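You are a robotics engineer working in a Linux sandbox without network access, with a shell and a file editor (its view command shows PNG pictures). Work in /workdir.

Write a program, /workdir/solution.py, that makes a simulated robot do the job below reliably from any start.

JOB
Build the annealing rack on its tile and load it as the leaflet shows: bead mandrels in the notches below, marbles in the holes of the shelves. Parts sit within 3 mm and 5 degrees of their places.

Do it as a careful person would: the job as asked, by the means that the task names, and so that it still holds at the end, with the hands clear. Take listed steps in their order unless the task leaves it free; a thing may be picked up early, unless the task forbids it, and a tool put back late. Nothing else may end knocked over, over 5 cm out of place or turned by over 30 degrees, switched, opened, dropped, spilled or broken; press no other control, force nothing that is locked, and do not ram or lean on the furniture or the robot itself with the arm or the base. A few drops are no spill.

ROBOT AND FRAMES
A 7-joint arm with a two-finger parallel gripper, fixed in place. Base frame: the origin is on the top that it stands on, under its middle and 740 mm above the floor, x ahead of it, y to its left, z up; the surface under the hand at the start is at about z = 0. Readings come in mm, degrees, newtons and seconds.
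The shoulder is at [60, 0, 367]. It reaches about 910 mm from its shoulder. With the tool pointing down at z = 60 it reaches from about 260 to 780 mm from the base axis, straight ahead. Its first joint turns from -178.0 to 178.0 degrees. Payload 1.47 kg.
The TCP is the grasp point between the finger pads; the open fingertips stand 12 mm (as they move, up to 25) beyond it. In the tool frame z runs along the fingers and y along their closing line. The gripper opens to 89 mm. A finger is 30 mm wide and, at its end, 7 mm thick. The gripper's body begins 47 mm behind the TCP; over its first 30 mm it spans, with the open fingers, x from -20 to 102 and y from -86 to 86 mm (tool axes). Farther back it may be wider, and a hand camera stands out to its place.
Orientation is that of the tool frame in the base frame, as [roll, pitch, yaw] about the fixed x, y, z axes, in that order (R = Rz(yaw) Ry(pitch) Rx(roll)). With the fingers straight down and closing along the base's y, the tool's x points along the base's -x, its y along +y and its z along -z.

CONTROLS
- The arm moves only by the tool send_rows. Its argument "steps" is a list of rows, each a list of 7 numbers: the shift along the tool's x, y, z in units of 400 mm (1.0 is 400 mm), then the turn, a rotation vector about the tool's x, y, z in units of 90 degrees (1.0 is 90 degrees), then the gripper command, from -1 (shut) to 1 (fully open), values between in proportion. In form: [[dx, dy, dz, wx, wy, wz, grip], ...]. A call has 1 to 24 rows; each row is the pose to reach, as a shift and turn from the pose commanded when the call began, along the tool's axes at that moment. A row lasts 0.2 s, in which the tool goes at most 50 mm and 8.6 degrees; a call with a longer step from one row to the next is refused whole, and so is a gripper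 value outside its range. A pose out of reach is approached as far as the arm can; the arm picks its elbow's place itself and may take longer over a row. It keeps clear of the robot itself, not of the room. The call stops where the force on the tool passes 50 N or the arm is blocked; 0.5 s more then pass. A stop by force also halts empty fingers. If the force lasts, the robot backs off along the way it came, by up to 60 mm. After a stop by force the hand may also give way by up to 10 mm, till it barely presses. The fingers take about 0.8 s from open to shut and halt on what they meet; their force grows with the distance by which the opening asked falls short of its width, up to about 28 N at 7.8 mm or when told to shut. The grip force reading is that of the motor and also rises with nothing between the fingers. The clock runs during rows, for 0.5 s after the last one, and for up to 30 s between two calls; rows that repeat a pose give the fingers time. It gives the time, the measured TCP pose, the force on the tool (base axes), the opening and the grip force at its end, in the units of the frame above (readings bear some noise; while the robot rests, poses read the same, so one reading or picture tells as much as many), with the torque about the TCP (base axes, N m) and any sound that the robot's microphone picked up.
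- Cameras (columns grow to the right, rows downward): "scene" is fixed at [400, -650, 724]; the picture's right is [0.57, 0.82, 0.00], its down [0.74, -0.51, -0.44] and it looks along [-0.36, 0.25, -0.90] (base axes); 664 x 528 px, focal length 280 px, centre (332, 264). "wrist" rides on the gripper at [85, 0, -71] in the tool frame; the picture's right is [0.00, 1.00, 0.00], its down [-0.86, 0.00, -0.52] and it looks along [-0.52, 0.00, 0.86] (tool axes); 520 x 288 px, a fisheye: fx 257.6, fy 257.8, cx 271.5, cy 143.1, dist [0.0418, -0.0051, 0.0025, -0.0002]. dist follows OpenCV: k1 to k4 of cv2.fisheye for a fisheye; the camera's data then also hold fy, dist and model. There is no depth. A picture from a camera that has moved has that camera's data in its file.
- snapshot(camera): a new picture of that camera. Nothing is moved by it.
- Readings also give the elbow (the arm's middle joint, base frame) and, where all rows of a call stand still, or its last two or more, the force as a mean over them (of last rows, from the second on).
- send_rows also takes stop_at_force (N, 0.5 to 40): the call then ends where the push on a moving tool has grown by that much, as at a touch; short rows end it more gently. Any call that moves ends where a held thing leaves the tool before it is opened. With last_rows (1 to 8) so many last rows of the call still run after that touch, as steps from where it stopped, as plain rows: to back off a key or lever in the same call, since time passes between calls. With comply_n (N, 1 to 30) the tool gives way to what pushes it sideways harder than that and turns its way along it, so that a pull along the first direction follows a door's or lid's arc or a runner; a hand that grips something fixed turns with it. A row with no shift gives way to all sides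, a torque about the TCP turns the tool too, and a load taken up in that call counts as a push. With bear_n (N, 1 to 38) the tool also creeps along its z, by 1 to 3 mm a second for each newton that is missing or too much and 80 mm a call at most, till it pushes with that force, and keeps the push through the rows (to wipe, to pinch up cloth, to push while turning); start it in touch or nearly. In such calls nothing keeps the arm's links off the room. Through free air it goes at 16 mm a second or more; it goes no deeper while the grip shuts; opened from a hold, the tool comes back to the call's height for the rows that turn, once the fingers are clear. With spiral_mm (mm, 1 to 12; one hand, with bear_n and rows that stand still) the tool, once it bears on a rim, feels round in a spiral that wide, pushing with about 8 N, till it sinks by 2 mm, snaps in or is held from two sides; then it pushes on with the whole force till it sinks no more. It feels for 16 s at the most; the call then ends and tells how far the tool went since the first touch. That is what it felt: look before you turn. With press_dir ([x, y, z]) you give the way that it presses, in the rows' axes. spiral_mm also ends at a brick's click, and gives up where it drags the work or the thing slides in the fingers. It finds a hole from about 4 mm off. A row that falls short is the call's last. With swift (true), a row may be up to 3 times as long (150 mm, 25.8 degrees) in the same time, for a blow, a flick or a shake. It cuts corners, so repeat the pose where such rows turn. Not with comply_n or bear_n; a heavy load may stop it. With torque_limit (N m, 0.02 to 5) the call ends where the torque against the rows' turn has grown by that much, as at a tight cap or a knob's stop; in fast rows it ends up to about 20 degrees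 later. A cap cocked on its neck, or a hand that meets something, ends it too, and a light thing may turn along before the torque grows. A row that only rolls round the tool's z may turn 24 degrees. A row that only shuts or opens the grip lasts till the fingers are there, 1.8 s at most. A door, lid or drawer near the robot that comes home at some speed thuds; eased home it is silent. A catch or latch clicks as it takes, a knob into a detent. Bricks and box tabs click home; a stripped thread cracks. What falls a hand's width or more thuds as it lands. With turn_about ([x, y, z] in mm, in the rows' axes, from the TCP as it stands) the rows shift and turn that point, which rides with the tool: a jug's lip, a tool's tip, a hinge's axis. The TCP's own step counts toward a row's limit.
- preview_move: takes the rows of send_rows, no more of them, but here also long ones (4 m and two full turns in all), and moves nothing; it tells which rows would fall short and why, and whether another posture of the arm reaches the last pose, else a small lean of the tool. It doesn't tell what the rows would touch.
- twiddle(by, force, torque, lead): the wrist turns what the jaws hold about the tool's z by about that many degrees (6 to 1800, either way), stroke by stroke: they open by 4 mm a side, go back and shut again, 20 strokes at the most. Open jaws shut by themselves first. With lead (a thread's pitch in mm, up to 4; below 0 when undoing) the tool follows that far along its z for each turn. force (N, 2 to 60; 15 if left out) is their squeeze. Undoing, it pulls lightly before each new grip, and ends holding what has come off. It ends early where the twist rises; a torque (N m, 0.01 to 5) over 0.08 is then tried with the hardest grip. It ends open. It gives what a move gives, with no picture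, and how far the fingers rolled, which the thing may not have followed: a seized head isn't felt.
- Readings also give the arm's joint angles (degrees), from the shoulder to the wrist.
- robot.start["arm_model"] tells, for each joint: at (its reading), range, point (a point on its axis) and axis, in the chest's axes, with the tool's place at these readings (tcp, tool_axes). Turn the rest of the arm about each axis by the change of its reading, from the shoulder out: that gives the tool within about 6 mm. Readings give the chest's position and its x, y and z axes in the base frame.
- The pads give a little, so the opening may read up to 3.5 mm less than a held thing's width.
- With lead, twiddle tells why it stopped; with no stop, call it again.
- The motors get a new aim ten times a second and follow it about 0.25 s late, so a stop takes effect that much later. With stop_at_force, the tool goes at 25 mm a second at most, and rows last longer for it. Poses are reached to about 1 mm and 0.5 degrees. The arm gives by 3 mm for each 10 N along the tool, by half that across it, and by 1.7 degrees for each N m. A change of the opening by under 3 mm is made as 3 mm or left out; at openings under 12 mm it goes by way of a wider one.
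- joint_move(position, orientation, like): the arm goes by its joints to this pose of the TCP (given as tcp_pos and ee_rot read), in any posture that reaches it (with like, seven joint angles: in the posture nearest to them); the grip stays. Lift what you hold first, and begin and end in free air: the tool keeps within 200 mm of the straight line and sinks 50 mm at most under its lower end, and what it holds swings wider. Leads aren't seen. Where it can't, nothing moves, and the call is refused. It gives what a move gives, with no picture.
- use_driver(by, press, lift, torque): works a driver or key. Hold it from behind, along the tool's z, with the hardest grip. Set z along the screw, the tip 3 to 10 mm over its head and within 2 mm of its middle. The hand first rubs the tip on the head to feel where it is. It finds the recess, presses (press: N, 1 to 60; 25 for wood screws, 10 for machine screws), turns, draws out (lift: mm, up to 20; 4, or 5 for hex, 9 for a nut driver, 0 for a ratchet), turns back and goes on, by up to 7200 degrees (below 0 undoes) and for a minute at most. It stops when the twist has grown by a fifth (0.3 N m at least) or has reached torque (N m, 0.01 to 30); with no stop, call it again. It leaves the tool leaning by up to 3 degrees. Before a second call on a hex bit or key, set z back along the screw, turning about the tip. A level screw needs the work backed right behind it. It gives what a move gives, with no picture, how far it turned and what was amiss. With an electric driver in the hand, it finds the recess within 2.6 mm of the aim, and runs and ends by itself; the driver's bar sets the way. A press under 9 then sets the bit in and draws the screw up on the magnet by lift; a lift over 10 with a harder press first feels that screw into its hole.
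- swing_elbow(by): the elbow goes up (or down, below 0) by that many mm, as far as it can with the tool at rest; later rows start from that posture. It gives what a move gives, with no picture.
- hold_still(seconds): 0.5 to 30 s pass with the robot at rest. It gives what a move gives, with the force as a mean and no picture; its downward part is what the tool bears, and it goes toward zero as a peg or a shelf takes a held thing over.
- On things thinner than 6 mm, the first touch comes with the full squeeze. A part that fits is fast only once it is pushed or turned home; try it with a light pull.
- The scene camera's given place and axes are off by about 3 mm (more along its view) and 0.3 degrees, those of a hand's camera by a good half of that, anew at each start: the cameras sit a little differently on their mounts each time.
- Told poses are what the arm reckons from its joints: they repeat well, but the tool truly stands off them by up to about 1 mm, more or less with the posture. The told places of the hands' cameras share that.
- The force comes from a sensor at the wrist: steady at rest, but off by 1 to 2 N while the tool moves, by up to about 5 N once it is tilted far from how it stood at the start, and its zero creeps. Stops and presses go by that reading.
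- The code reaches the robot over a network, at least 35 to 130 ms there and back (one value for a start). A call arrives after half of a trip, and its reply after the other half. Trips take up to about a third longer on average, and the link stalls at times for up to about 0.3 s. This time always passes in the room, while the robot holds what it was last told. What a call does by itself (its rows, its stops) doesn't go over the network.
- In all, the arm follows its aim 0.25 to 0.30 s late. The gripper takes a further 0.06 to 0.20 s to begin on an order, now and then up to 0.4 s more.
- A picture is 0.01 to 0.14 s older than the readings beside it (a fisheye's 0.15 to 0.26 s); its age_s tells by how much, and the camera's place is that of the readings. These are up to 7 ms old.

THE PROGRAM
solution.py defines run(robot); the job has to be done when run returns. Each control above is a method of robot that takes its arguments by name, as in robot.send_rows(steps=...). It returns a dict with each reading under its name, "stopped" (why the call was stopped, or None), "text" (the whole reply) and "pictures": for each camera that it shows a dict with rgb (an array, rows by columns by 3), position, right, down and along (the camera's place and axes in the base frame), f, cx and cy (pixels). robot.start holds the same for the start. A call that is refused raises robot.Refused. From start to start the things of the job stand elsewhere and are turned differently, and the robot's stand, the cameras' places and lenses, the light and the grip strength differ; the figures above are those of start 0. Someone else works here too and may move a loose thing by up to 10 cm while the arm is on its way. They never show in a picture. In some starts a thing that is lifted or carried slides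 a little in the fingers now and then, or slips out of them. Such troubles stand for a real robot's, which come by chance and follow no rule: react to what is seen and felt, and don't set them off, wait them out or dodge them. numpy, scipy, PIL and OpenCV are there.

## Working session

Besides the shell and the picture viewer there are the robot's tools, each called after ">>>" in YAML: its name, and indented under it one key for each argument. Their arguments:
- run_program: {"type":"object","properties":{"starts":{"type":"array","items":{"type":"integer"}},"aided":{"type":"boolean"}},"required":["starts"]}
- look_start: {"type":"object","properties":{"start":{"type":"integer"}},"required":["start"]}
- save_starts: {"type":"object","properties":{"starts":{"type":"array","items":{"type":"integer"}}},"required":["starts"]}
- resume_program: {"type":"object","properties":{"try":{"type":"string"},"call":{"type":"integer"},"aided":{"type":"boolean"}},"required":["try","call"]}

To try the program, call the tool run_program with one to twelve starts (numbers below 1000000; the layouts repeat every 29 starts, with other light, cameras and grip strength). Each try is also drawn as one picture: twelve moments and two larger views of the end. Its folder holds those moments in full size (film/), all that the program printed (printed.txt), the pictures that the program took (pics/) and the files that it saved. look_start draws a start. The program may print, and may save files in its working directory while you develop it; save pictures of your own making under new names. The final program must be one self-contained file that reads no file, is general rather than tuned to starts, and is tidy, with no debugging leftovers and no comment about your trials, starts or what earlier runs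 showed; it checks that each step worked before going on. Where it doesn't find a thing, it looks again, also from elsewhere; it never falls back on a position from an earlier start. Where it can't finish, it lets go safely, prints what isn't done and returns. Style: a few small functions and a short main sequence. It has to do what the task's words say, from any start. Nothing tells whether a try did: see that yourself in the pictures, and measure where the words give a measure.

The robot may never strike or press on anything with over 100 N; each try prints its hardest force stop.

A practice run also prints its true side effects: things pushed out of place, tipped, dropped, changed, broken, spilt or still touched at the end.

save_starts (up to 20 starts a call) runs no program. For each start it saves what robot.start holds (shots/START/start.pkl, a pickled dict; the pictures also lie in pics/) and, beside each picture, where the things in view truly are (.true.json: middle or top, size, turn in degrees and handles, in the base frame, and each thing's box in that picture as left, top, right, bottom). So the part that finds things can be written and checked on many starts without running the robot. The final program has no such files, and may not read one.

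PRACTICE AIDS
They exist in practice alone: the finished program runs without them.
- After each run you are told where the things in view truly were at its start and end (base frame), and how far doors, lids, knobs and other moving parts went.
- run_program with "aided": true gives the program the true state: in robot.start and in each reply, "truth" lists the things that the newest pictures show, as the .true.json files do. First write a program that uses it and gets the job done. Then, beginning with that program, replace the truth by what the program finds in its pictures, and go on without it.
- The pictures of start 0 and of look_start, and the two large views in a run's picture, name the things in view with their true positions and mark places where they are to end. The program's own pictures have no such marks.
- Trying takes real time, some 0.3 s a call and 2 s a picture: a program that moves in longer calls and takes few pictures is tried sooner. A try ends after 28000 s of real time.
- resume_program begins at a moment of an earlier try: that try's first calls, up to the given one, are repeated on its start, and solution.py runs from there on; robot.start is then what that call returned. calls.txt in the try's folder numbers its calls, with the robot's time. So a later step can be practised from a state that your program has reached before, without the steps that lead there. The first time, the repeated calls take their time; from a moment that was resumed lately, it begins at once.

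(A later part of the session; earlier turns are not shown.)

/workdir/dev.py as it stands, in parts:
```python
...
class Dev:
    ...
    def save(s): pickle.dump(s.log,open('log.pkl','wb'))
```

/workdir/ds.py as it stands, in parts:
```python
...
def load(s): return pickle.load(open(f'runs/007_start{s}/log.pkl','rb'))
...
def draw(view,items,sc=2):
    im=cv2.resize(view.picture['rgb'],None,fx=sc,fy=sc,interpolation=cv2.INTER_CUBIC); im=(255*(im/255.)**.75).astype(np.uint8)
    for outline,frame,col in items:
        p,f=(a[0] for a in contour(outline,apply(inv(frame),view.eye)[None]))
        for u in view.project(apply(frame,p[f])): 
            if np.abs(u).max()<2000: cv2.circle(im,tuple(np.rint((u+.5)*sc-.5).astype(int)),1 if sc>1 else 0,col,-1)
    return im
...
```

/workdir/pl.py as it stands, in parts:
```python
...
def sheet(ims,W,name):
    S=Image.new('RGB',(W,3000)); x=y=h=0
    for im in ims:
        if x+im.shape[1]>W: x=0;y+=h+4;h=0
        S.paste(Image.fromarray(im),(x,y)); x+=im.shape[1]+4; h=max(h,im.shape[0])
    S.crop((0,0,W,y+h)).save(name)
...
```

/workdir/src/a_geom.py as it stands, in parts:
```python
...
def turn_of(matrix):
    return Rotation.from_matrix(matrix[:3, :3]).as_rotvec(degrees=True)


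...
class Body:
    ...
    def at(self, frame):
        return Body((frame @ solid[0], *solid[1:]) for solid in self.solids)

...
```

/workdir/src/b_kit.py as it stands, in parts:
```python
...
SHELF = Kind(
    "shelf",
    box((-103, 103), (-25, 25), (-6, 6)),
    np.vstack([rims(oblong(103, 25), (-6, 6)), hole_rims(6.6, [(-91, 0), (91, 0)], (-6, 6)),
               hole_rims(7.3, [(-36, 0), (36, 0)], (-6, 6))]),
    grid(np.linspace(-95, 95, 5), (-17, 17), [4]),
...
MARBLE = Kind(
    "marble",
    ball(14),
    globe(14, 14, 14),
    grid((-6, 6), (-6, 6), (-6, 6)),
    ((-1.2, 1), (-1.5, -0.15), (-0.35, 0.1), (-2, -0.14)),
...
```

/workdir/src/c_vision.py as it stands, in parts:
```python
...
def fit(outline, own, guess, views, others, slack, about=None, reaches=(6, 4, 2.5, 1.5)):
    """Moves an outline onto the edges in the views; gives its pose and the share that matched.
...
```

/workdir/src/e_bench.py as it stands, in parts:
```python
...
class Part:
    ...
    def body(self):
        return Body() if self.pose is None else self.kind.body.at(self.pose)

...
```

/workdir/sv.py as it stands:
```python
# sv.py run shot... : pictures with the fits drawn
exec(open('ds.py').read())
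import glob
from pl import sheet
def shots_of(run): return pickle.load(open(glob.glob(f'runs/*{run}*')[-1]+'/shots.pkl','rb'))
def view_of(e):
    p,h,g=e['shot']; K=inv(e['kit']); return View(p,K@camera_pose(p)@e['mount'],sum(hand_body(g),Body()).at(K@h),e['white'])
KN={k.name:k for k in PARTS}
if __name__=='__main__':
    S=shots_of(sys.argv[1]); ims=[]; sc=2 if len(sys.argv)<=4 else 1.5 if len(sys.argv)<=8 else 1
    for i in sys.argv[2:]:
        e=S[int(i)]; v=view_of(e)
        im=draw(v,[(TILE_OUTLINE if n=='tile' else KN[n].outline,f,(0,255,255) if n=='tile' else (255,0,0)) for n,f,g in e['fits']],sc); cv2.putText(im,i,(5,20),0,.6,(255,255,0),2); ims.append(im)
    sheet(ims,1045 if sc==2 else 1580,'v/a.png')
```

View /workdir/v/a.png

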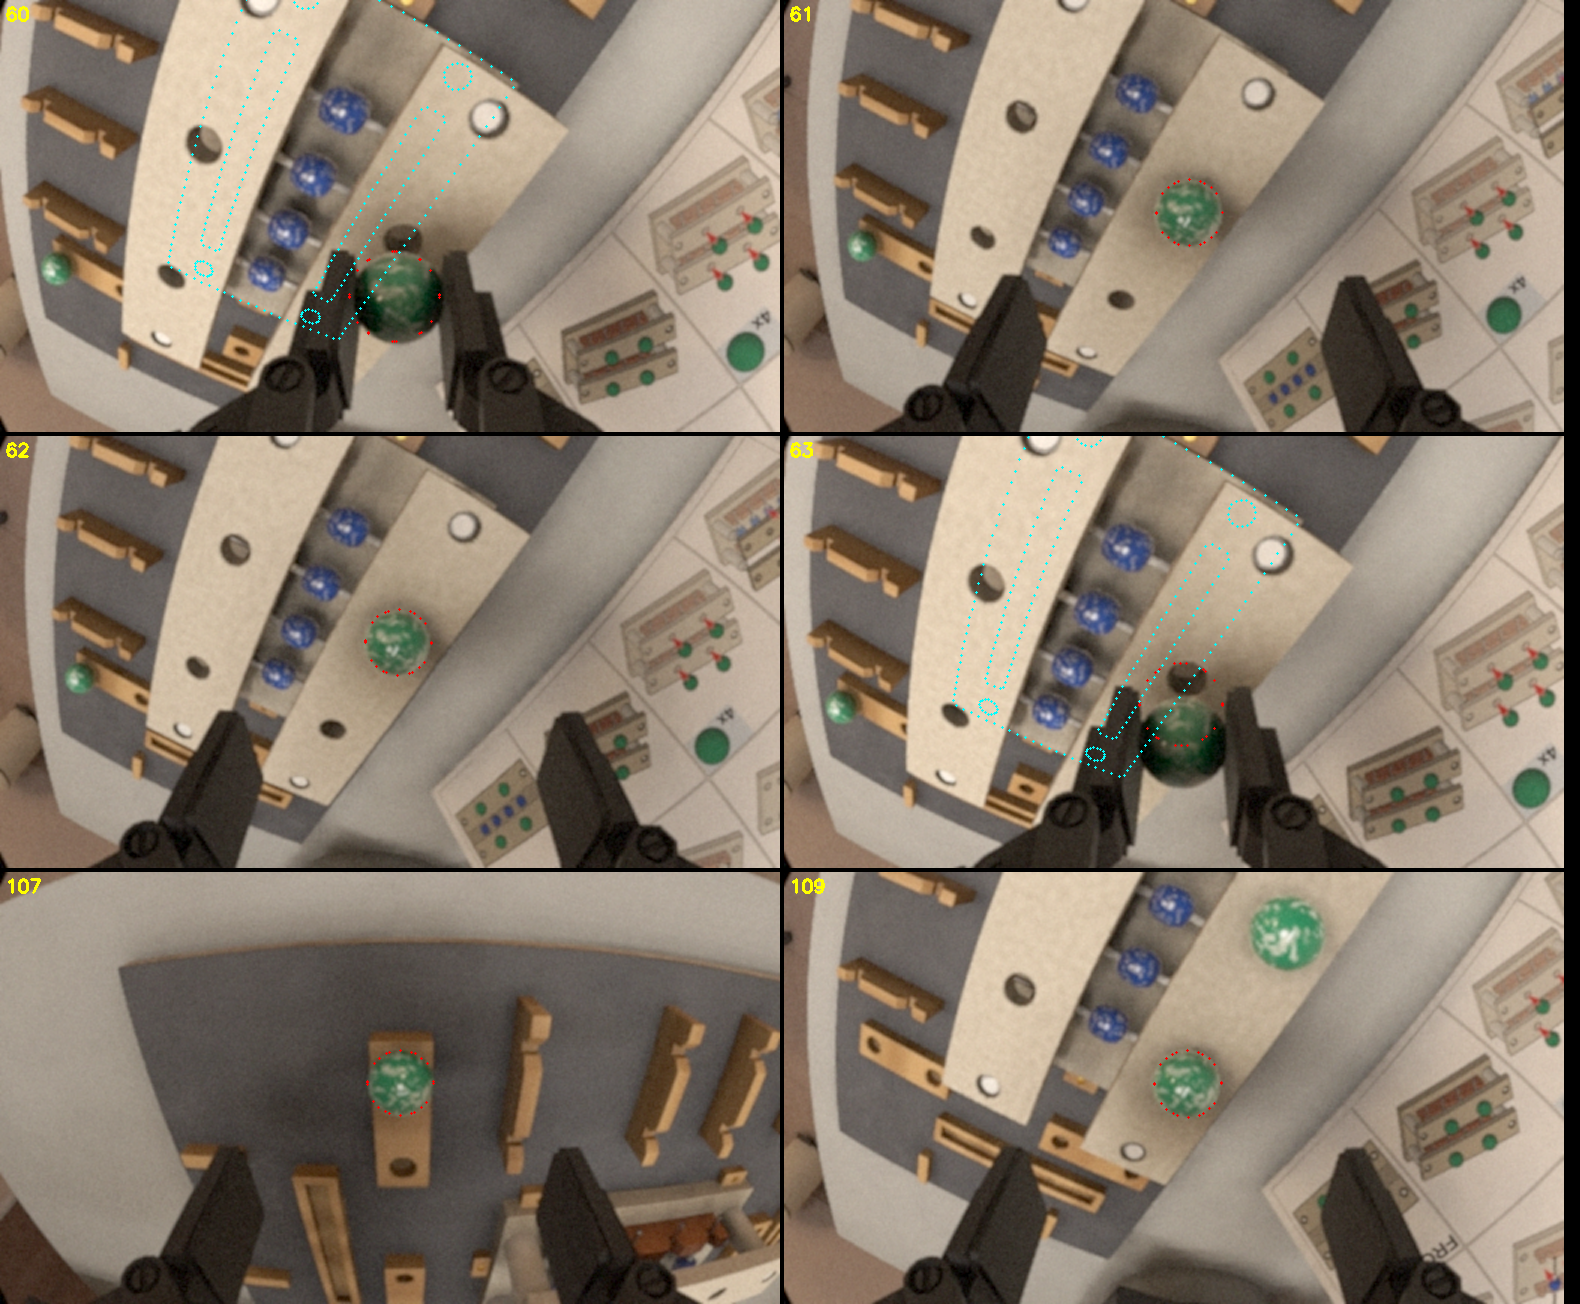

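```bash
cd /workdir; export OMP_NUM_THREADS=1 OPENBLAS_NUM_THREADS=1; cat ds.py | head -40; cat > t_z.py <<'E'
import sys
exec(open('sv.py').read().split("if __name__")[0])
S=shots_of('018_start28'); ims=[]
for i in (60,61,106,109):
    e=S[i]; v=view_of(e)
    f,sh=fit(SHELF.outline,SHELF.body,SHELF.goals[0],[v],MARBLE.body.at(MARBLE.goals[0]),(2,2,.5,.3,.3,1))
    print(i,f[:3,3].round(1),turn_of(f).round(1),sh, [(n,g[:3,3].round(1)) for n,g,_ in e['fits']])
    im=draw(v,[(SHELF.outline,SHELF.goals[0],(0,255,255)),(MARBLE.outline,MARBLE.goals[0],(255,255,0))]+[(KN[n].outline,f,(255,0,0)) for n,f,g in e['fits'] if n!='tile'],5)
    ims.append(im[50:1150,900:1800])
sheet(ims,1810,'v/a.png')
E
python t_z.py; python -c "
from PIL import Image; i=Image.open('v/a.png'); i.resize((i.width*2//3,i.height*2//3)).save('v/a.png')"
```

```text
for f in ('a_geom','b_kit','c_vision','d_arm'): exec(open(f'src/{f}.py').read())
import pickle,time,sys
from PIL import Image
STARTS=(0,3,5,9,11,13,14,18,23,24)
def load(s): return pickle.load(open(f'runs/007_start{s}/log.pkl','rb'))
def mkview(e,K,C=np.eye(4),white=(0,0,0)):
    return View(e['cam'],inv(K)@camera_pose(e['cam'])@C,hand_body(e['gap'])[0].at(inv(K)@e['tool']),white)
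def draw(view,items,sc=2):
    im=cv2.resize(view.picture['rgb'],None,fx=sc,fy=sc,interpolation=cv2.INTER_CUBIC); im=(255*(im/255.)**.75).astype(np.uint8)
    for outline,frame,col in items:
        p,f=(a[0] for a in contour(outline,apply(inv(frame),view.eye)[None]))
        for u in view.project(apply(frame,p[f])): 
            if np.abs(u).max()<2000: cv2.circle(im,tuple(np.rint((u+.5)*sc-.5).astype(int)),1 if sc>1 else 0,col,-1)
    return im
HOME=union(k.body.at(h) for k in (SHELF,MARBLE,MANDREL,REST) for h in k.homes)
def prepared(s,tags=('survey',)):
    L=load(s); K=L[0]['K']
    V=[mkview(e,K) for e in L if e['tag']=='survey']; c0=V[0].camera
    F,sh2=fit(KIT_OUTLINE,FIXTURES,pose(),V,HOME,(5,5,.05,.02,.02,1,2,2,4,.3,.3,.3),(8,6,4,2.5,1.5,1.5))
    C=inv(c0)@V[0].camera; K=K@F
    pts=grid(np.linspace(-70,70,8),(-20,0,20),[30.])
    white=np.median(np.vstack([v.tones[i][v.clear[i]>0] for v in V for i in [v.index(v.project(pts))]]),0)
    T=[]
    for e in L:
        for t in e['truth']:
            if not any(u['name']==t['name'] and np.linalg.norm(np.subtract(u['centre'],t['centre']))<3 for u in T): T.append(dict(t,at=apply(inv(L[0]['K']),t['centre'])))
    return [mkview(e,K,C,white) for e in L if e['tag'] in tags],T
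60 [-0.6 41.8 88.3] [ 0.1  0.1 -0.7] 0.5823466302520371 [('marble', array([-35.7,  39.7, 125.1])), ('tile', array([-0.5, -0. , -0. ]))]
61 [-1.1 41.8 88.3] [ 0.1  0.  -0.7] 0.7231588884437937 [('marble', array([-36.9,  42.9, 105. ]))]
106 [-1.5 41.6 88.3] [ 0.1 -0.  -0.6] 0.7253484994905093 [('marble', array([-36.7,  40.7, 105.3]))]
109 [ 0.3 41.8 88. ] [ 0.1  0.2 -0.5] 0.6331827796637757 [('marble', array([ 34.7,  42.3, 104.9]))]
```

View /workdir/v/a.png

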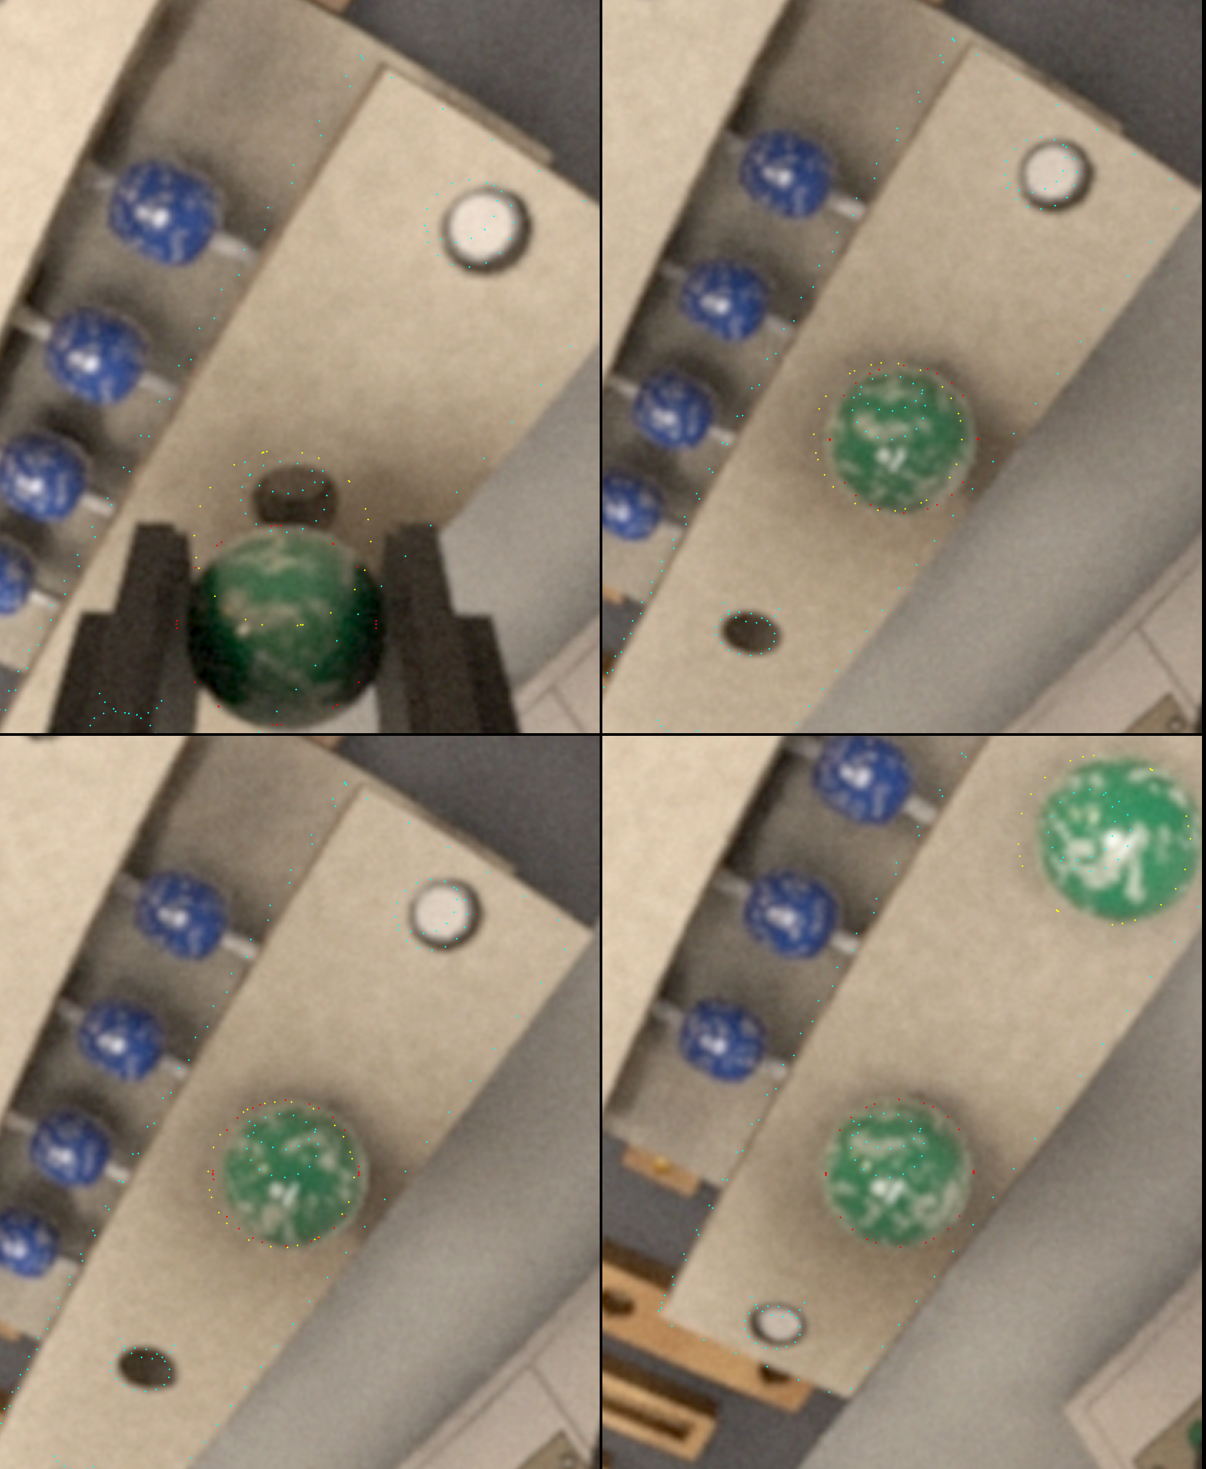

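```bash
cd /workdir; for s in 14 20 0; do echo == $s; grep -E "^(MOVE|  !!|    (tile|lowered))" runs/018_start$s/log.txt | awk '/^MOVE/{printf "\n%s %s>%s %s ",$2,$3,$5,$13} /tile/{printf " T%s %s",$2,$3} /lowered/{printf " L%s %s",$2,$4} /!!/{printf " %s",$0}' | sed -E 's/\(-?0.0,-?0.0,(-?[0-9.]+)\) /y\1 /g' | cut -c1-220; echo; done
```

```text
== 14
 T(2.4,0.8,0.0)y-0.0 0.96
rest (217,-20,35)>(0,40,37) ln-0  T(-0.1,0.1,-0.0)y-0.0 0.94 L0.2 (-0.1,0.4,4.1)
rest (-216,-20,35)>(0,-40,37) ln-0  T(0.1,0.2,0.3)y-0.0 0.86 L0.5 (1.0,0.6,5.9)
mandrel (-70,-130,33)>(-54,0,46) ln-0  T(-0.4,0.1,-0.1)y0.0 0.91 L1.0 (1.1,0.3,5.8)
mandrel (-70,-180,33)>(-18,0,46) ln-0  T(-0.5,-0.1,0.0)y-0.0 0.90 L-0.8 (1.8,0.6,5.2)
mandrel (70,-130,33)>(18,0,46) ln-0  T(-0.6,0.2,0.3)y-0.0 0.89 L-0.2 (0.8,-0.1,4.1)
mandrel (70,-180,33)>(54,0,46) ln-0  T(-0.5,0.0,0.2)y-0.0 0.89 L0.1 (2.2,1.2,5.2)
post (-215,-146,50)>(-91,40,56) ln15  T(-0.1,0.1,-0.2)y-0.0 0.90 L0.3 (0.1,-0.4,3.9)
post (-248,-190,50)>(91,40,56) ln30  T(0.1,-0.2,-0.1)y0.0 0.92 L-0.0 (0.9,1.5,5.6)
post (186,135,11)>(380,-90,36) ln-55    !! take the post is not where it was
post (177,138,11)>(400,-150,36) ln-55  T(0.0,0.0,0.0)y0.0 0.00 L0.5 (0.2,0.9,4.0)
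post (400,-150,36)>(-91,-40,56) ln0  T(-0.1,0.2,-0.1)y-0.0 0.85 L-0.8 (1.3,0.7,4.1)
post (-129,180,11)>(440,-150,10) ln-0  T(0.0,0.0,0.0)y0.0 0.00 L0.1 (1.0,1.3,6.2)
post (441,-151,11)>(440,-50,36) ln55  T(0.0,0.0,0.0)y0.0 0.00 L-2.5 (-0.3,-1.3,6.1)
post (441,-50,36)>(91,-40,56) ln-15  T(-0.1,0.5,0.0)y-0.0 0.77 L0.9 (2.0,0.8,5.4)
shelf (278,-40,32)>(0,40,88) ln0  T(-0.3,0.2,-0.1)y0.0 0.69 L0.4 (0.4,0.5,2.3)
shelf (-278,-40,32)>(0,-40,88) ln15  T(-0.1,-0.4,0.1)y-0.0 0.56 L0.6 (0.5,0.1,4.2)
marble (166,-105,37)>(-36,40,105) ln0  T(-0.4,-0.0,0.0)y0.1 0.75 L0.0 (1.1,0.1,6.0)
marble (166,-165,37)>(36,40,105) ln0  T(-0.3,-0.0,-0.1)y0.0 0.55 L-3.3 (1.2,0.9,5.4)
marble (-166,-105,37)>(-36,-40,105) ln0  T(-0.4,-0.2,0.3)y-0.0 0.82 L0.3 (1.4,0.7,4.8)
marble (-166,-165,37)>(36,-40,105) ln0  T(0.9,0.9,0.3)y-0.0 0.79 L0.7 (0.4,0.1,4.1)

== 20
 T(-0.1,-2.3,-0.0)y0.1 0.94
rest (217,-20,35)>(0,40,37) ln-0  T(0.1,0.3,0.0)y-0.1 0.93 L0.4 (2.1,0.6,9.3)
rest (-217,-20,35)>(0,-40,37) ln15  T(0.3,0.4,-0.3)y0.0 0.94 L0.6 (-1.4,0.2,3.8)
mandrel (-70,-130,33)>(-54,0,46) ln-0  T(0.2,-0.1,-0.1)y0.1 0.91 L0.2 (-0.0,-0.3,3.9)
mandrel (-70,-180,33)>(-18,0,46) ln-0  T(-0.0,-0.3,0.0)y0.1 0.91 L0.1 (0.1,-0.4,4.0)
mandrel (70,-180,33)>(18,0,46) ln-0  T(-0.1,-0.0,-0.0)y0.0 0.91 L0.5 (0.8,0.4,5.1)
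mandrel (70,-130,33)>(54,0,46) ln-15  T(0.3,-0.3,-0.1)y-0.0 0.88 L-1.1 (-0.5,0.2,4.1)
post (91,-91,50)>(-91,40,56) ln0  T(0.2,-0.1,-0.3)y0.0 0.92 L-0.0 (0.7,0.1,5.2)
post (154,-26,50)>(91,40,56) ln0  T(-0.3,0.1,-0.1)y0.1 0.90 L0.3 (1.3,0.2,5.3)
post (-90,138,11)>(380,-170,10) ln0  T(0.1,-0.0,-0.2)y-0.0 0.66 L-0.1 (0.5,1.4,6.0)
post (380,-170,11)>(380,-70,36) ln45  T(0.0,0.0,0.0)y0.0 0.00 L-2.3 (0.4,0.7,7.0)
post (380,-70,36)>(-91,-40,56) ln-15  T(0.0,-0.2,-0.6)y-0.0 0.83 L0.7 (1.5,0.4,4.3)
post (206,143,11)>(380,-170,36) ln-55  T(0.0,0.0,0.0)y0.0 0.00 L-0.1 (0.6,0.9,6.5)
post (380,-169,36)>(91,-40,56) ln0  T(0.0,0.1,-0.3)y-0.1 0.91 L0.1 (1.4,0.8,5.2)
shelf (278,-40,32)>(0,40,88) ln0  T(-0.1,-0.1,-0.0)y0.0 0.68 L0.9 (-0.6,-0.6,3.7)
shelf (-278,-40,32)>(0,-40,88) ln14  T(0.2,-0.5,0.0)y-0.1 0.46 L-0.1 (0.7,0.3,2.3)
marble (166,-105,37)>(-36,40,105) ln0  T(-0.2,0.0,-0.2)y0.1 0.80 L-0.7 (0.8,-0.2,5.2)
marble (166,-165,37)>(36,40,105) ln0  T(-0.2,-0.0,-0.1)y0.0 0.60 L0.2 (1.1,-0.2,6.2)
marble (-166,-105,37)>(-36,-40,105) ln0  T(-0.2,-0.5,-0.1)y-0.0 0.79 L-0.6 (0.9,0.2,5.5)
marble (-166,-165,37)>(36,-40,105) ln0  T(0.1,0.6,0.0)y0.0 0.68 L0.8 (1.6,0.3,4.8)
marble (-33,-39,108)>(-36,-40,105) ln0  T(2.4,0.3,0.1)y0.0 0.76 L-7.7 (0.1,-0.5,0.2)

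== 0
 T(-0.8,-2.3,0.0)y-0.1 0.95
rest (217,-20,35)>(0,40,37) ln0  T(0.0,-0.6,0.0)y-0.0 0.93 L0.6 (-1.5,1.7,6.2)
rest (-216,-20,35)>(0,-40,37) ln0  T(0.1,-0.4,-0.1)y-0.1 0.88 L0.4 (-0.9,1.3,5.3)
mandrel (70,-130,33)>(-54,0,46) ln-0  T(-0.3,0.2,-0.1)y0.0 0.91 L0.5 (-1.1,1.1,5.8)
mandrel (70,-180,33)>(-18,0,46) ln-0  T(-0.2,-0.2,0.0)y0.0 0.91 L-0.3 (-2.1,-0.1,5.3)
mandrel (-70,-130,33)>(18,0,46) ln-0  T(-0.4,-0.4,0.0)y0.0 0.88 L-2.0 (-1.5,1.1,5.5)
mandrel (-70,-180,33)>(54,0,46) ln-0  T(-0.4,-0.1,0.3)y0.0 0.89 L-0.5 (-1.6,1.1,5.1)
post (-166,65,54)>(-91,40,56) ln-15  T(0.2,-0.8,-0.0)y-0.0 0.84 L0.3 (-1.1,0.5,6.0)
post (205,125,12)>(-440,-90,10) ln-0    !! take the post is not well in the fingers
post (211,122,11)>(-380,-110,10) ln0  T(0.0,0.0,0.0)y0.0 0.00 L-0.4 (0.6,1.3,5.8)
post (-380,-110,11)>(-440,-170,36) ln55    !! travel it found no way there; nothing moved   !! travel it found no way there; nothing moved   !! put it found no way there; nothing moved L-0.5 (0.4,1.7,5.9)
post (-380,-110,11)>(-440,-30,36) ln-45  T(-0.1,0.1,-0.2)y0.0 0.55 L0.7 (0.4,0.5,5.2)
post (-441,-30,36)>(91,40,56) ln0  T(-0.1,-0.4,0.1)y0.0 0.90 L-0.2 (-1.0,0.5,6.4)
post (-32,136,11)>(-380,-170,10) ln0  T(0.1,-0.3,-0.2)y0.0 0.88 L-0.5 (0.3,1.5,4.9)
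post (-380,-171,11)>(-440,-30,36) ln45  T(0.0,0.0,0.0)y0.0 0.00 L-3.9 (0.6,0.8,4.0)
post (-441,-30,36)>(-91,-40,56) ln0  T(0.0,-0.5,-0.2)y0.0 0.87 L-0.1 (0.5,0.9,4.5)
post (24,137,17)>(-380,-170,10) ln0  T(0.1,-0.2,-0.1)y0.0 0.82 L0.5 (0.1,1.3,4.6)
post (-376,-170,11)>(-440,-30,36) ln45  T(0.0,0.0,0.0)y0.0 0.00 L-1.4 (0.8,1.4,6.3)
post (-441,-31,36)>(91,-40,56) ln0  T(-0.0,-0.7,0.2)y0.0 0.86 L0.1 (-1.5,1.3,4.5)
shelf (278,-40,32)>(0,40,88) ln0  T(-0.1,-0.5,0.2)y-0.0 0.69 L0.6 (-1.2,1.0,5.0)
shelf (-278,-40,32)>(0,-40,88) ln0  T(-0.0,-0.7,-0.1)y-0.0 0.39 L0.7 (-1.6,1.4,4.4)
marble (-166,-105,37)>(-36,40,105) ln0  T(-0.2,-0.0,0.1)y0.0 0.62 L-0.1 (-1.2,0.7,3.9)
marble (-166,-165,37)>(36,40,105) ln0  T(-0.4,-0.0,-0.0)y0.0 0.81 L0.4 (-1.1,0.4,3.7)
marble (166,-165,37)>(-36,-40,105) ln0  T(-0.1,-0.5,0.4)y0.1 0.85 L0.2 (-0.4,0.3,3.7)
marble (166,-105,37)>(36,-40,105) ln0  T(-0.1,-0.6,0.1)y0.0 0.80 L-0.1 (-1.5,0.2,4.0)
```

```bash
cd /workdir; n=$(grep -n "MOVE marble" runs/018_start20/log.txt | sed -n 3p | cut -d: -f1); sed -n "$n,\$p" runs/018_start20/log.txt | cut -c1-170 | head -95
```

```text
MOVE marble (-166,-105,37) -> (-36,-40,105) w 28 cost 1.9 (-166.2,-104.8,54.0)hd-90 ln0 (-36.0,-40.0,122.3)hd-150 ln0 cpu 68
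    t743 travel (-166.2,-104.8,109.0)hd-90 ln0 via z109 [-67, 70, 1, 43, -1, 67, -67]
    shot 63
    locate marble (-166.2,-103.8,36.8) d (0.0,1.0,-0.2) (0.0,0.0,0.7) score 0.73 shot 63
    jaws 46 46.4 0.1 F (-0.0,-0.4,0.1)
    t747 move (-166.2,-103.8,94.0)hd-89 ln0 err (-0.1,0.0,0.6) (-0.2,-0.0,-0.1) F (-0.3,-0.6,0.4) gap 46.4  
    t751 move (-166.2,-103.8,54.0)hd-89 ln0 err (-0.2,0.0,0.9) (-0.2,-0.0,-0.1) F (-0.1,-0.3,0.4) gap 46.4  
    jaws 0 27.6 28.1 F (-0.0,-0.5,0.5)
    t754 move (-166.2,-103.8,79.0)hd-89 ln0 err (-0.1,0.3,-0.5) (-0.2,-0.1,-0.1) F (0.1,-0.4,0.1) gap 27.6  
    t756 move (-166.2,-103.5,168.5)hd-89 ln0 err (0.3,-0.2,-0.8) (0.0,-0.0,-0.0) F (0.1,-0.4,0.0) gap 27.6  
    t760 move (-36.0,-40.0,143.2)hd-150 ln0 err (0.1,-0.0,0.0) (-0.3,0.1,-0.1) F (-0.2,-0.4,-0.1) gap 27.6  
    t760 travel (-36.0,-40.0,143.2)hd-150 ln0 via z143 [-66, 32, -2, 104, 1, 43, -9]
    shot 64
    locate-held marble (-35.9,-40.1,124.1) d (0.0,0.0,-1.1) (0.1,-0.2,-0.0) score 0.50 shot 64
    tile (-0.2,-0.5,-0.1)(0.0,0.0,-0.0) 0.79
    t762 move (-36.2,-40.5,131.2)hd-150 ln0 err (0.1,0.6,-0.2) (-0.1,-0.2,0.0) F (0.1,-0.2,0.0) gap 27.6  
    t765 move (-36.2,-40.5,120.2)hd-150 ln0 err (-0.6,0.3,3.7) (-0.1,-0.2,-0.1) F (0.3,-0.1,0.7) gap 27.6 STOP8 
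    t765 move (-36.1,-40.4,122.7)hd-150 ln0 err (-0.6,0.1,1.2) (-0.2,-0.1,0.0) F (1.1,-0.0,2.8) gap 27.6  
    t766 move (-35.7,-40.4,121.5)hd-150 ln0 err (-0.7,0.3,2.2) (-0.1,0.0,-0.1) F (0.4,-0.1,3.7) gap 27.6  
    t767 move (-35.6,-40.3,120.3)hd-150 ln0 err (-0.8,0.2,3.3) (-0.2,0.1,-0.1) F (0.9,0.2,5.5) gap 27.6  
    lowered -0.6 F (0.9,0.2,5.5)
    jaws 46 46.0 0.1 F (-0.0,-0.4,0.4)
    t771 move (-35.6,-40.3,175.3)hd-150 ln0 err (-0.4,0.2,0.0) (-0.1,0.0,-0.1) F (-0.0,-0.5,0.0) gap 46.0  
    jaws 89 88.8 0.1 F (0.1,-0.6,0.0)
    shot 65
    locate marble (-36.9,-39.6,105.3) d (-0.9,0.4,0.0) (0.1,0.0,-0.2) score 0.56 shot 65
CK 488
MOVE marble (-166,-165,37) -> (36,-40,105) w 28 cost 3.4 (-166.2,-160.7,53.4)hd-90 ln15 (36.0,-40.0,122.3)hd-150 ln0 cpu 69
    t778 move (-166.2,-160.7,108.4)hd-90 ln15 err (0.1,-0.0,0.2) (-0.0,-0.1,-0.2) F (0.1,-0.5,0.1) gap 88.8  
    t778 travel (-166.2,-160.7,108.4)hd-90 ln15 via z108 [-68, 70, 3, 45, 13, 59, -73]
    shot 66
    locate marble (-166.4,-164.1,36.6) d (-0.2,1.0,-0.4) (-0.0,-0.1,-0.5) score 0.60 shot 66
    jaws 46 46.0 0.1 F (0.2,-0.4,0.2)
    t782 move (-166.5,-159.7,93.1)hd-91 ln15 err (0.2,-0.0,0.0) (0.0,0.0,0.3) F (0.2,-0.2,0.6) gap 46.0  
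    t785 move (-166.4,-159.7,53.1)hd-91 ln15 err (-0.3,0.4,0.1) (0.0,0.0,0.3) F (-0.0,-0.4,0.4) gap 46.0  
    jaws 0 27.6 28.3 F (1.9,-0.0,1.5)
    t788 move (-166.4,-159.7,78.1)hd-91 ln15 err (0.1,0.4,-24.9) (0.0,0.1,0.3) F (-0.7,-1.2,0.3) gap 27.6 STOP3 
    t790 move (-166.3,-159.3,173.2)hd-90 ln15 err (-0.0,0.3,-0.9) (-0.0,-0.1,0.0) F (-0.0,-0.6,0.1) gap 27.6  
    t795 move (36.3,-39.8,142.5)hd-150 ln0 err (-0.5,-0.1,0.3) (0.0,0.1,0.2) F (-0.0,-0.5,0.1) gap 27.6  
    t795 travel (36.3,-39.8,142.5)hd-150 ln0 via z143 [-62, 22, -2, 121, 1, 37, -6]
    shot 67
    locate-held marble (35.5,-40.0,125.1) d (-0.0,-0.0,-0.2) (-0.0,0.1,-0.0) score 0.60 shot 67
    tile (0.1,0.6,0.0)(-0.0,-0.0,0.0) 0.68
    t798 move (36.4,-39.2,129.8)hd-150 ln-0 err (0.2,-0.4,-0.1) (0.0,0.2,0.2) F (0.2,-0.5,0.1) gap 27.6  
    t800 move (36.4,-39.2,118.8)hd-150 ln-0 err (-0.4,-0.1,5.0) (0.0,0.2,0.2) F (0.7,-0.2,0.7) gap 27.6 STOP7 
    t801 move (36.6,-39.1,122.6)hd-150 ln-0 err (-0.1,-0.2,1.0) (0.0,0.3,0.2) F (0.5,-0.2,2.5) gap 27.6  
    t802 move (36.7,-39.0,121.4)hd-150 ln-0 err (-0.4,-0.5,2.2) (-0.0,0.3,0.2) F (1.6,0.3,4.8) gap 27.6  
    lowered 0.8 F (1.6,0.3,4.8)
    jaws 46 46.0 0.1 F (0.2,-0.3,0.3)
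    t806 move (36.7,-39.0,176.4)hd-150 ln-0 err (0.0,0.1,0.0) (0.1,0.2,0.2) F (0.2,-0.4,0.1) gap 46.0  
    jaws 89 88.8 0.1 F (0.2,-0.3,0.1)
    shot 68
    locate marble (35.6,-40.1,105.1) d (-0.4,-0.1,-0.2) (0.1,0.0,-0.1) score 0.54 shot 68
    t811 travel (190.0,-113.0,199.7)hd-90 ln25 via z200 [-55, -4, 5, 149, 48, 26, -92]
    shot 69
    t814 travel (-0.0,-113.0,199.7)hd-90 ln25 via z200 [-69, 23, 4, 113, 36, 39, -93]
    shot 70
    t817 travel (-190.0,-113.0,199.7)hd-90 ln25 via z200 [-75, 61, 3, 49, 24, 65, -83]
    shot 71
    t823 travel (0.0,33.0,199.7)hd90 ln25 via z200 [-62, 24, -3, 107, -24, 62, 129]
    shot 72
    t826 travel (190.0,33.0,199.7)hd90 ln25 via z200 [-52, -3, 0, 143, -24, 58, 143]
    shot 73
STOCK re* re* ma* ma* ma* ma* po* po* po* po* sh* sh* ma(-33,-39,108) ma* ma* ma*
CK 526
MOVE marble (-33,-39,108) -> (-36,-40,105) w 28 cost 1.6 (-33.5,-39.0,124.7)hd-150 ln0 (-36.0,-40.0,122.3)hd-150 ln0 cpu 71
    t832 travel (-33.5,-39.0,179.7)hd-150 ln0 via z180 [-66, 28, -1, 104, 1, 48, -8]
    shot 74
    locate marble (-35.2,-39.2,107.4) d (-1.7,-0.2,-0.3) (0.0,-0.1,0.4) score 0.53 shot 74
    jaws 46 46.0 0.1 F (-0.0,-0.5,0.5)
    t836 move (-35.2,-39.2,162.3)hd-150 ln0 err (0.0,-0.1,0.1) (0.1,-0.2,-0.3) F (0.1,-0.3,0.2) gap 46.0  
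    t839 move (-35.2,-39.2,122.3)hd-150 ln0 err (-0.4,-0.1,0.5) (0.1,-0.2,-0.3) F (-0.1,-0.2,0.4) gap 46.0  
    jaws 0 27.6 27.9 F (0.2,-0.7,0.3)
    t842 move (-35.2,-39.2,147.3)hd-150 ln0 err (-0.1,0.3,0.3) (0.1,-0.2,0.2) F (-0.1,-0.5,-0.1) gap 27.6  
    t843 move (-35.2,-38.9,162.8)hd-149 ln-0 err (-0.5,-0.3,-0.0) (0.0,-0.0,0.0) F (0.3,-0.1,-0.1) gap 27.6  
    t845 move (-36.3,-40.2,142.8)hd-150 ln0 err (0.1,0.1,0.2) (0.1,-0.2,0.1) F (-0.1,-0.6,0.3) gap 27.6  
    t845 travel (-36.3,-40.2,142.8)hd-150 ln0 via z143 [-66, 33, -2, 104, 1, 44, -9]
    shot 75
    locate-held marble (-36.0,-40.0,112.1) d (-0.1,-0.1,-13.6) (-0.2,0.2,0.0) score 0.40 shot 75
    tile (2.4,0.3,0.1)(-0.0,0.0,0.0) 0.76
    t847 move (-33.9,-39.9,143.5)hd-150 ln-0 err (-0.0,0.1,0.7) (-0.1,0.1,0.1) F (-0.2,-0.5,-0.0) gap 27.6  
    t849 move (-33.9,-39.9,132.5)hd-150 ln-0 err (-0.2,0.2,-0.5) (-0.1,0.0,0.1) F (0.2,-0.5,-0.5) gap 27.6  
    t850 move (-33.7,-39.9,131.3)hd-150 ln-0 err (-0.4,0.1,-0.5) (-0.1,0.0,0.1) F (-0.0,-0.5,-0.1) gap 27.6  
    t851 move (-33.7,-39.9,130.1)hd-150 ln-0 err (-0.5,0.1,-0.4) (-0.1,0.0,0.1) F (0.1,-0.5,0.1) gap 27.6  
    t852 move (-33.5,-39.9,128.9)hd-150 ln-0 err (-1.1,-0.1,-0.1) (-0.1,0.0,0.1) F (0.1,-0.5,0.2) gap 27.6  
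    lowered -7.7 F (0.1,-0.5,0.2)
    jaws 46 46.0 0.0 F (0.1,-0.3,0.2)
    t856 move (-33.5,-39.9,183.9)hd-150 ln-0 err (-0.1,-0.0,0.0) (-0.1,0.0,0.1) F (-0.0,-0.3,0.0) gap 46.0  
    jaws 89 88.8 0.1 F (-0.0,-0.4,0.1)
    shot 76
    locate marble (-34.1,-37.9,105.0) d (1.9,2.1,-0.3) (-0.1,-0.0,-0.1) score 0.53 shot 76
    t860 travel (190.0,-113.0,199.7)hd-90 ln25 via z200 [-54, -3, 4, 149, 48, 26, -93]
    shot 77
    t864 travel (-0.0,-113.0,199.7)hd-90 ln25 via z200 [-68, 23, 4, 114, 35, 39, -92]
    shot 78
```

```bash
cd /workdir; n=$(grep -n "MOVE marble" runs/018_start14/log.txt | sed -n 3p | cut -d: -f1); sed -n "$n,\$p" runs/018_start14/log.txt | cut -c1-170 | sed -n 14,44p; sed -n 490,500p runs/018_start20/calls.txt | cut -c1-300; grep -hE "move .*err \([-0-9.]+,[-0-9.]+,-[0-9]{2}\.[0-9]\).*STOP" runs/01[78]*/log.txt | cut -c1-170
```

```text
    locate-held marble (-35.9,-40.4,125.6) d (-0.0,0.1,-0.2) (0.0,0.0,0.0) score 0.47 shot 76
    tile (-0.4,-0.2,0.3)(0.0,0.0,-0.0) 0.82
    t830 move (-36.6,-40.4,129.8)hd-150 ln0 err (-0.1,-0.0,0.4) (-0.1,-0.3,0.1) F (-0.1,0.1,0.1) gap 27.6  
    t832 move (-36.6,-40.4,118.8)hd-150 ln0 err (0.2,-0.0,4.4) (-0.0,-0.4,0.1) F (0.3,0.1,0.9) gap 27.6 STOP7 
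    t833 move (-36.5,-40.4,122.0)hd-150 ln0 err (-0.0,-0.1,1.1) (-0.1,-0.3,0.1) F (0.9,0.4,2.9) gap 27.6  
    t834 move (-36.1,-40.2,120.8)hd-150 ln0 err (-0.5,-0.5,2.3) (-0.1,-0.3,0.1) F (1.4,0.7,4.8) gap 27.6  
    lowered 0.3 F (1.4,0.7,4.8)
    jaws 46 46.0 0.0 F (-0.1,0.1,0.4)
    t838 move (-36.1,-40.2,175.8)hd-150 ln0 err (0.0,-0.1,-0.2) (-0.0,-0.4,0.0) F (-0.2,-0.1,0.2) gap 46.0  
    jaws 89 88.8 0.1 F (-0.1,-0.3,0.3)
    shot 77
    locate marble (-36.5,-40.0,105.2) d (-0.5,-0.0,-0.1) (0.1,-0.0,-0.0) score 0.57 shot 77
CK 517
MOVE marble (-166,-165,37) -> (36,-40,105) w 28 cost 3.5 (-166.3,-161.0,53.4)hd-90 ln15 (36.0,-40.0,122.3)hd-150 ln0 cpu 105
    t844 move (-166.3,-161.0,108.4)hd-90 ln15 err (-0.2,-0.1,-0.4) (-0.0,0.1,-0.1) F (-0.4,0.1,-0.1) gap 88.8  
    t844 travel (-166.3,-161.0,108.4)hd-90 ln15 via z108 [-16, 67, 2, 52, 13, 55, -67]
    shot 78
    locate marble (-166.0,-164.6,36.6) d (0.3,0.8,-0.4) (-0.0,0.1,1.0) score 0.59 shot 78
    jaws 46 46.5 0.1 F (0.1,-0.1,0.2)
    t848 move (-166.0,-160.2,93.1)hd-89 ln15 err (0.4,-0.2,-0.1) (0.0,-0.1,-0.2) F (0.1,-0.1,-0.3) gap 46.5  
    t852 move (-166.0,-160.2,53.1)hd-89 ln15 err (0.0,-0.1,0.2) (0.0,-0.1,-0.2) F (0.1,-0.4,0.4) gap 46.5  
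    jaws 0 27.6 27.8 F (1.9,-0.2,0.2)
    t854 move (-166.0,-160.2,78.1)hd-89 ln15 err (0.1,-0.2,-23.6) (0.0,0.0,-0.1) F (-0.6,-0.3,1.6) gap 27.6 STOP3 
    t856 move (-166.0,-160.3,174.5)hd-89 ln15 err (-0.0,0.7,-2.3) (0.1,-0.2,-0.0) F (0.1,-0.1,-0.8) gap 27.6  
    t860 move (35.9,-40.1,142.5)hd-150 ln0 err (-0.6,0.5,0.3) (0.1,0.2,0.1) F (-0.1,0.2,-0.2) gap 27.6  
    t860 travel (35.9,-40.1,142.5)hd-150 ln0 via z142 [-10, 22, -1, 121, 0, 36, 5]
    shot 79
    locate-held marble (35.5,-39.4,125.5) d (0.0,0.0,0.3) (0.0,-0.1,0.0) score 0.66 shot 79
    tile (0.9,0.9,0.3)(-0.0,-0.0,-0.0) 0.79
    t862 move (36.7,-39.2,129.5)hd-150 ln0 err (-0.2,0.3,0.3) (0.2,0.1,0.2) F (-0.1,-0.4,0.1) gap 27.6  
    t864 move (36.7,-39.2,118.5)hd-150 ln0 err (-0.2,0.0,4.8) (0.2,0.1,0.2) F (0.4,0.4,1.0) gap 27.6 STOP7 
490 777.8 s send_rows
491 778.9 s hold_still
492 779.0 s snapshot
493 780.5 s send_rows
494 781.7 s send_rows
495 785.1 s send_rows
496 786.8 s send_rows
497 788.1 s send_rows
498 790.4 s send_rows
499 792.6 s joint_move
500 795.2 s send_rows
    t458 move (140.2,158.6,269.6)hd-150 ln25 err (1.0,3.1,-19.0) (0.7,-0.5,-0.3) F (-0.3,0.4,0.1) gap 88.4 STOP4: the arm was blocked (forearm on something outside); the 
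    t813 move (138.6,158.7,269.7)hd-150 ln25 err (-0.6,1.4,-21.5) (0.4,0.2,-0.1) F (-0.3,0.0,0.3) gap 88.9 STOP4: the arm was blocked (forearm on something outside); the 
    t728 move (-166.4,-159.5,78.1)hd-90 ln15 err (0.1,0.5,-25.2) (0.0,0.0,-0.1) F (-1.0,1.2,-0.7) gap 27.6 STOP3 
    t854 move (-166.0,-160.2,78.1)hd-89 ln15 err (0.1,-0.2,-23.6) (0.0,0.0,-0.1) F (-0.6,-0.3,1.6) gap 27.6 STOP3 
    t788 move (-166.4,-159.7,78.1)hd-91 ln15 err (0.1,0.4,-24.9) (0.0,0.1,0.3) F (-0.7,-1.2,0.3) gap 27.6 STOP3 
```

```bash
cd /workdir; for s in 0 14 16 19 20 28; do echo == $s; grep -E "^(MOVE mandrel|    (locate(-held)? mandrel))" runs/018_start$s/log.txt | awk '/^MOVE/{printf "\n%s %s %s|",$3,$10,$12} /locate /{printf " %s d%s",$3,$5} /locate-held/{printf " H%s",$5}' | sed -E 's/\([-0-9.,]+\)hd/hd/g'| cut -c1-220; echo; done; python - <<'E'
import pickle,glob,numpy as np
from scipy.spatial.transform import Rotation as R
for s in (0,14,16,19,20,28):
    S=pickle.load(open(f'runs/018_start{s}/shots.pkl','rb')); M=S[-1]['mount']; print(s,M[:3,3].round(2),R.from_matrix(M[:3,:3]).as_rotvec(degrees=True).round(2))
E
```

```text
== 0

(70,-130,33) hd-1 hd-90| (70.2,-130.3,33.0) d(0.3,-0.3,0.0) H(-0.2,0.1,0.1) (-54.5,0.8,45.7) d(-0.5,0.8,-0.3)
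(70,-180,33) hd0 hd-90| (69.5,-180.3,33.0) d(-0.5,-0.3,-0.0) H(-0.1,-0.0,-0.4) (-18.6,-1.2,46.1) d(-0.6,-1.2,0.1)
(-70,-130,33) hd1 hd-90| (-70.4,-130.2,33.2) d(-0.3,-0.3,0.2) H(-0.1,-0.0,-3.1) (17.0,-0.9,46.0) d(-1.0,-0.9,0.0)
(-70,-180,33) hd0 hd-90| (-70.3,-180.2,33.0) d(-0.2,-0.3,0.0) H(0.0,0.0,0.1) (53.3,-0.4,46.2) d(-0.7,-0.4,0.2)

== 14

(-70,-130,33) hd-180 hd-90| (-69.7,-129.6,33.2) d(0.5,0.3,0.2) H(-0.1,0.1,0.5) (-54.7,0.6,46.1) d(-0.7,0.6,0.1)
(-70,-180,33) hd-180 hd-90| (-69.0,-179.7,33.1) d(1.2,0.3,0.1) H(-0.3,0.0,-0.0) (-18.9,-1.4,46.0) d(-0.9,-1.4,-0.0)
(70,-130,33) hd180 hd-90| (70.2,-129.8,33.2) d(0.3,0.3,0.2) H(-0.3,0.0,0.1) (17.0,1.0,46.0) d(-1.0,1.0,-0.0)
(70,-180,33) hd180 hd-90| (70.6,-179.9,33.2) d(0.9,0.0,0.2) H(-0.1,0.1,0.6) (52.8,0.2,45.8) d(-1.2,0.2,-0.2)

== 16

(-70,-130,33) hd-180 hd-90| (-69.7,-129.5,33.1) d(0.5,0.4,0.1) H(-0.1,0.0,-0.2) (-53.7,0.6,46.0) d(0.3,0.6,-0.0)
(-70,-180,33) hd-180 hd-90| (-69.8,-179.4,33.2) d(0.3,0.5,0.2) H(-0.0,0.1,0.9) (-19.0,0.4,45.8) d(-1.0,0.4,-0.2)
(70,-130,33) hd-180 hd-90| (70.3,-129.4,33.0) d(0.3,0.3,0.0) H(-0.2,-0.0,-0.5) (17.2,-0.3,45.9) d(-0.8,-0.3,-0.1)
(70,-180,33) hd180 hd-90| (70.0,-179.2,33.3) d(0.0,0.7,0.3) H(0.1,0.0,0.1) (53.1,-0.2,45.9) d(-0.9,-0.2,-0.1)

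== 19

(-70,-130,33) hd-180 hd-90| (-69.2,-129.5,33.2) d(0.8,0.7,0.2) H(-0.2,-0.0,-0.2) (-53.8,0.6,45.8) d(0.2,0.6,-0.2)
(-70,-180,33) hd180 hd-90| (-69.1,-179.7,33.2) d(0.8,0.3,0.2) H(-0.2,0.0,0.2) (-18.5,-0.1,45.9) d(-0.5,-0.1,-0.1)
(70,-130,33) hd-179 hd-90| (71.0,-129.5,33.0) d(1.0,0.3,-0.0) H(-0.1,-0.0,-0.1) (17.5,1.2,46.0) d(-0.5,1.2,-0.0)
(70,-180,33) hd-180 hd-90| (70.7,-179.5,33.3) d(0.2,0.3,0.3) H(-0.2,0.0,0.2) (53.1,0.3,45.7) d(-0.9,0.3,-0.3)

== 20

(-70,-130,33) hd-180 hd-90| (-70.1,-130.0,33.0) d(0.1,0.0,-0.0) H(0.0,-0.0,-0.1) (-53.9,-0.2,45.9) d(0.1,-0.2,-0.1)
(-70,-180,33) hd-180 hd-90| (-70.3,-179.8,33.2) d(-0.2,0.1,0.2) H(-0.1,0.0,0.3) (-18.4,1.3,45.5) d(-0.4,1.3,-0.5)
(70,-180,33) hd180 hd-90| (69.9,-180.0,33.1) d(0.1,-0.1,0.1) H(-0.1,0.1,0.5) (18.3,0.1,45.9) d(0.3,0.1,-0.1)
(70,-130,33) hd176 hd-90| (71.2,-130.2,33.2) d(1.4,-0.1,0.2) H(-0.1,0.1,-1.9) (54.2,-1.7,45.7) d(0.2,-1.7,-0.3)

== 28

(-70,-130,33) hd180 hd-90| (-69.3,-129.1,33.2) d(0.7,0.8,0.2) H(-0.1,-0.0,-0.0) (-55.5,-0.7,46.0) d(-1.5,-0.7,-0.0)
(-70,-180,33) hd180 hd-90| (-68.9,-179.0,33.1) d(1.4,0.8,0.1) H(-0.2,0.0,-0.4) (-19.3,0.4,46.0) d(-1.3,0.4,0.0)
(70,-130,33) hd180 hd-90| (70.5,-129.2,33.2) d(0.7,0.8,0.2) H(-0.1,0.0,0.4) (16.4,1.3,46.0) d(-1.6,1.3,0.0)
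(70,-180,33) hd180 hd-90| (71.2,-179.4,32.9) d(1.5,0.5,-0.1) H(-0.1,0.0,0.2) (52.9,0.7,46.0) d(-1.1,0.7,0.0)

0 [2.13 0.26 3.23] [ 0.13 -0.08  0.05]
14 [0.93 1.51 2.66] [ 0.02 -0.13 -0.16]
16 [-1.11  1.34 -3.17] [-0.25 -0.11  0.06]
19 [0.03 1.52 2.55] [ 0.21  0.28 -0.12]
20 [-0.71  0.7  -3.76] [ 0.1  -0.08 -0.18]
28 [3.74 2.23 1.97] [0.19 0.07 0.38]
```

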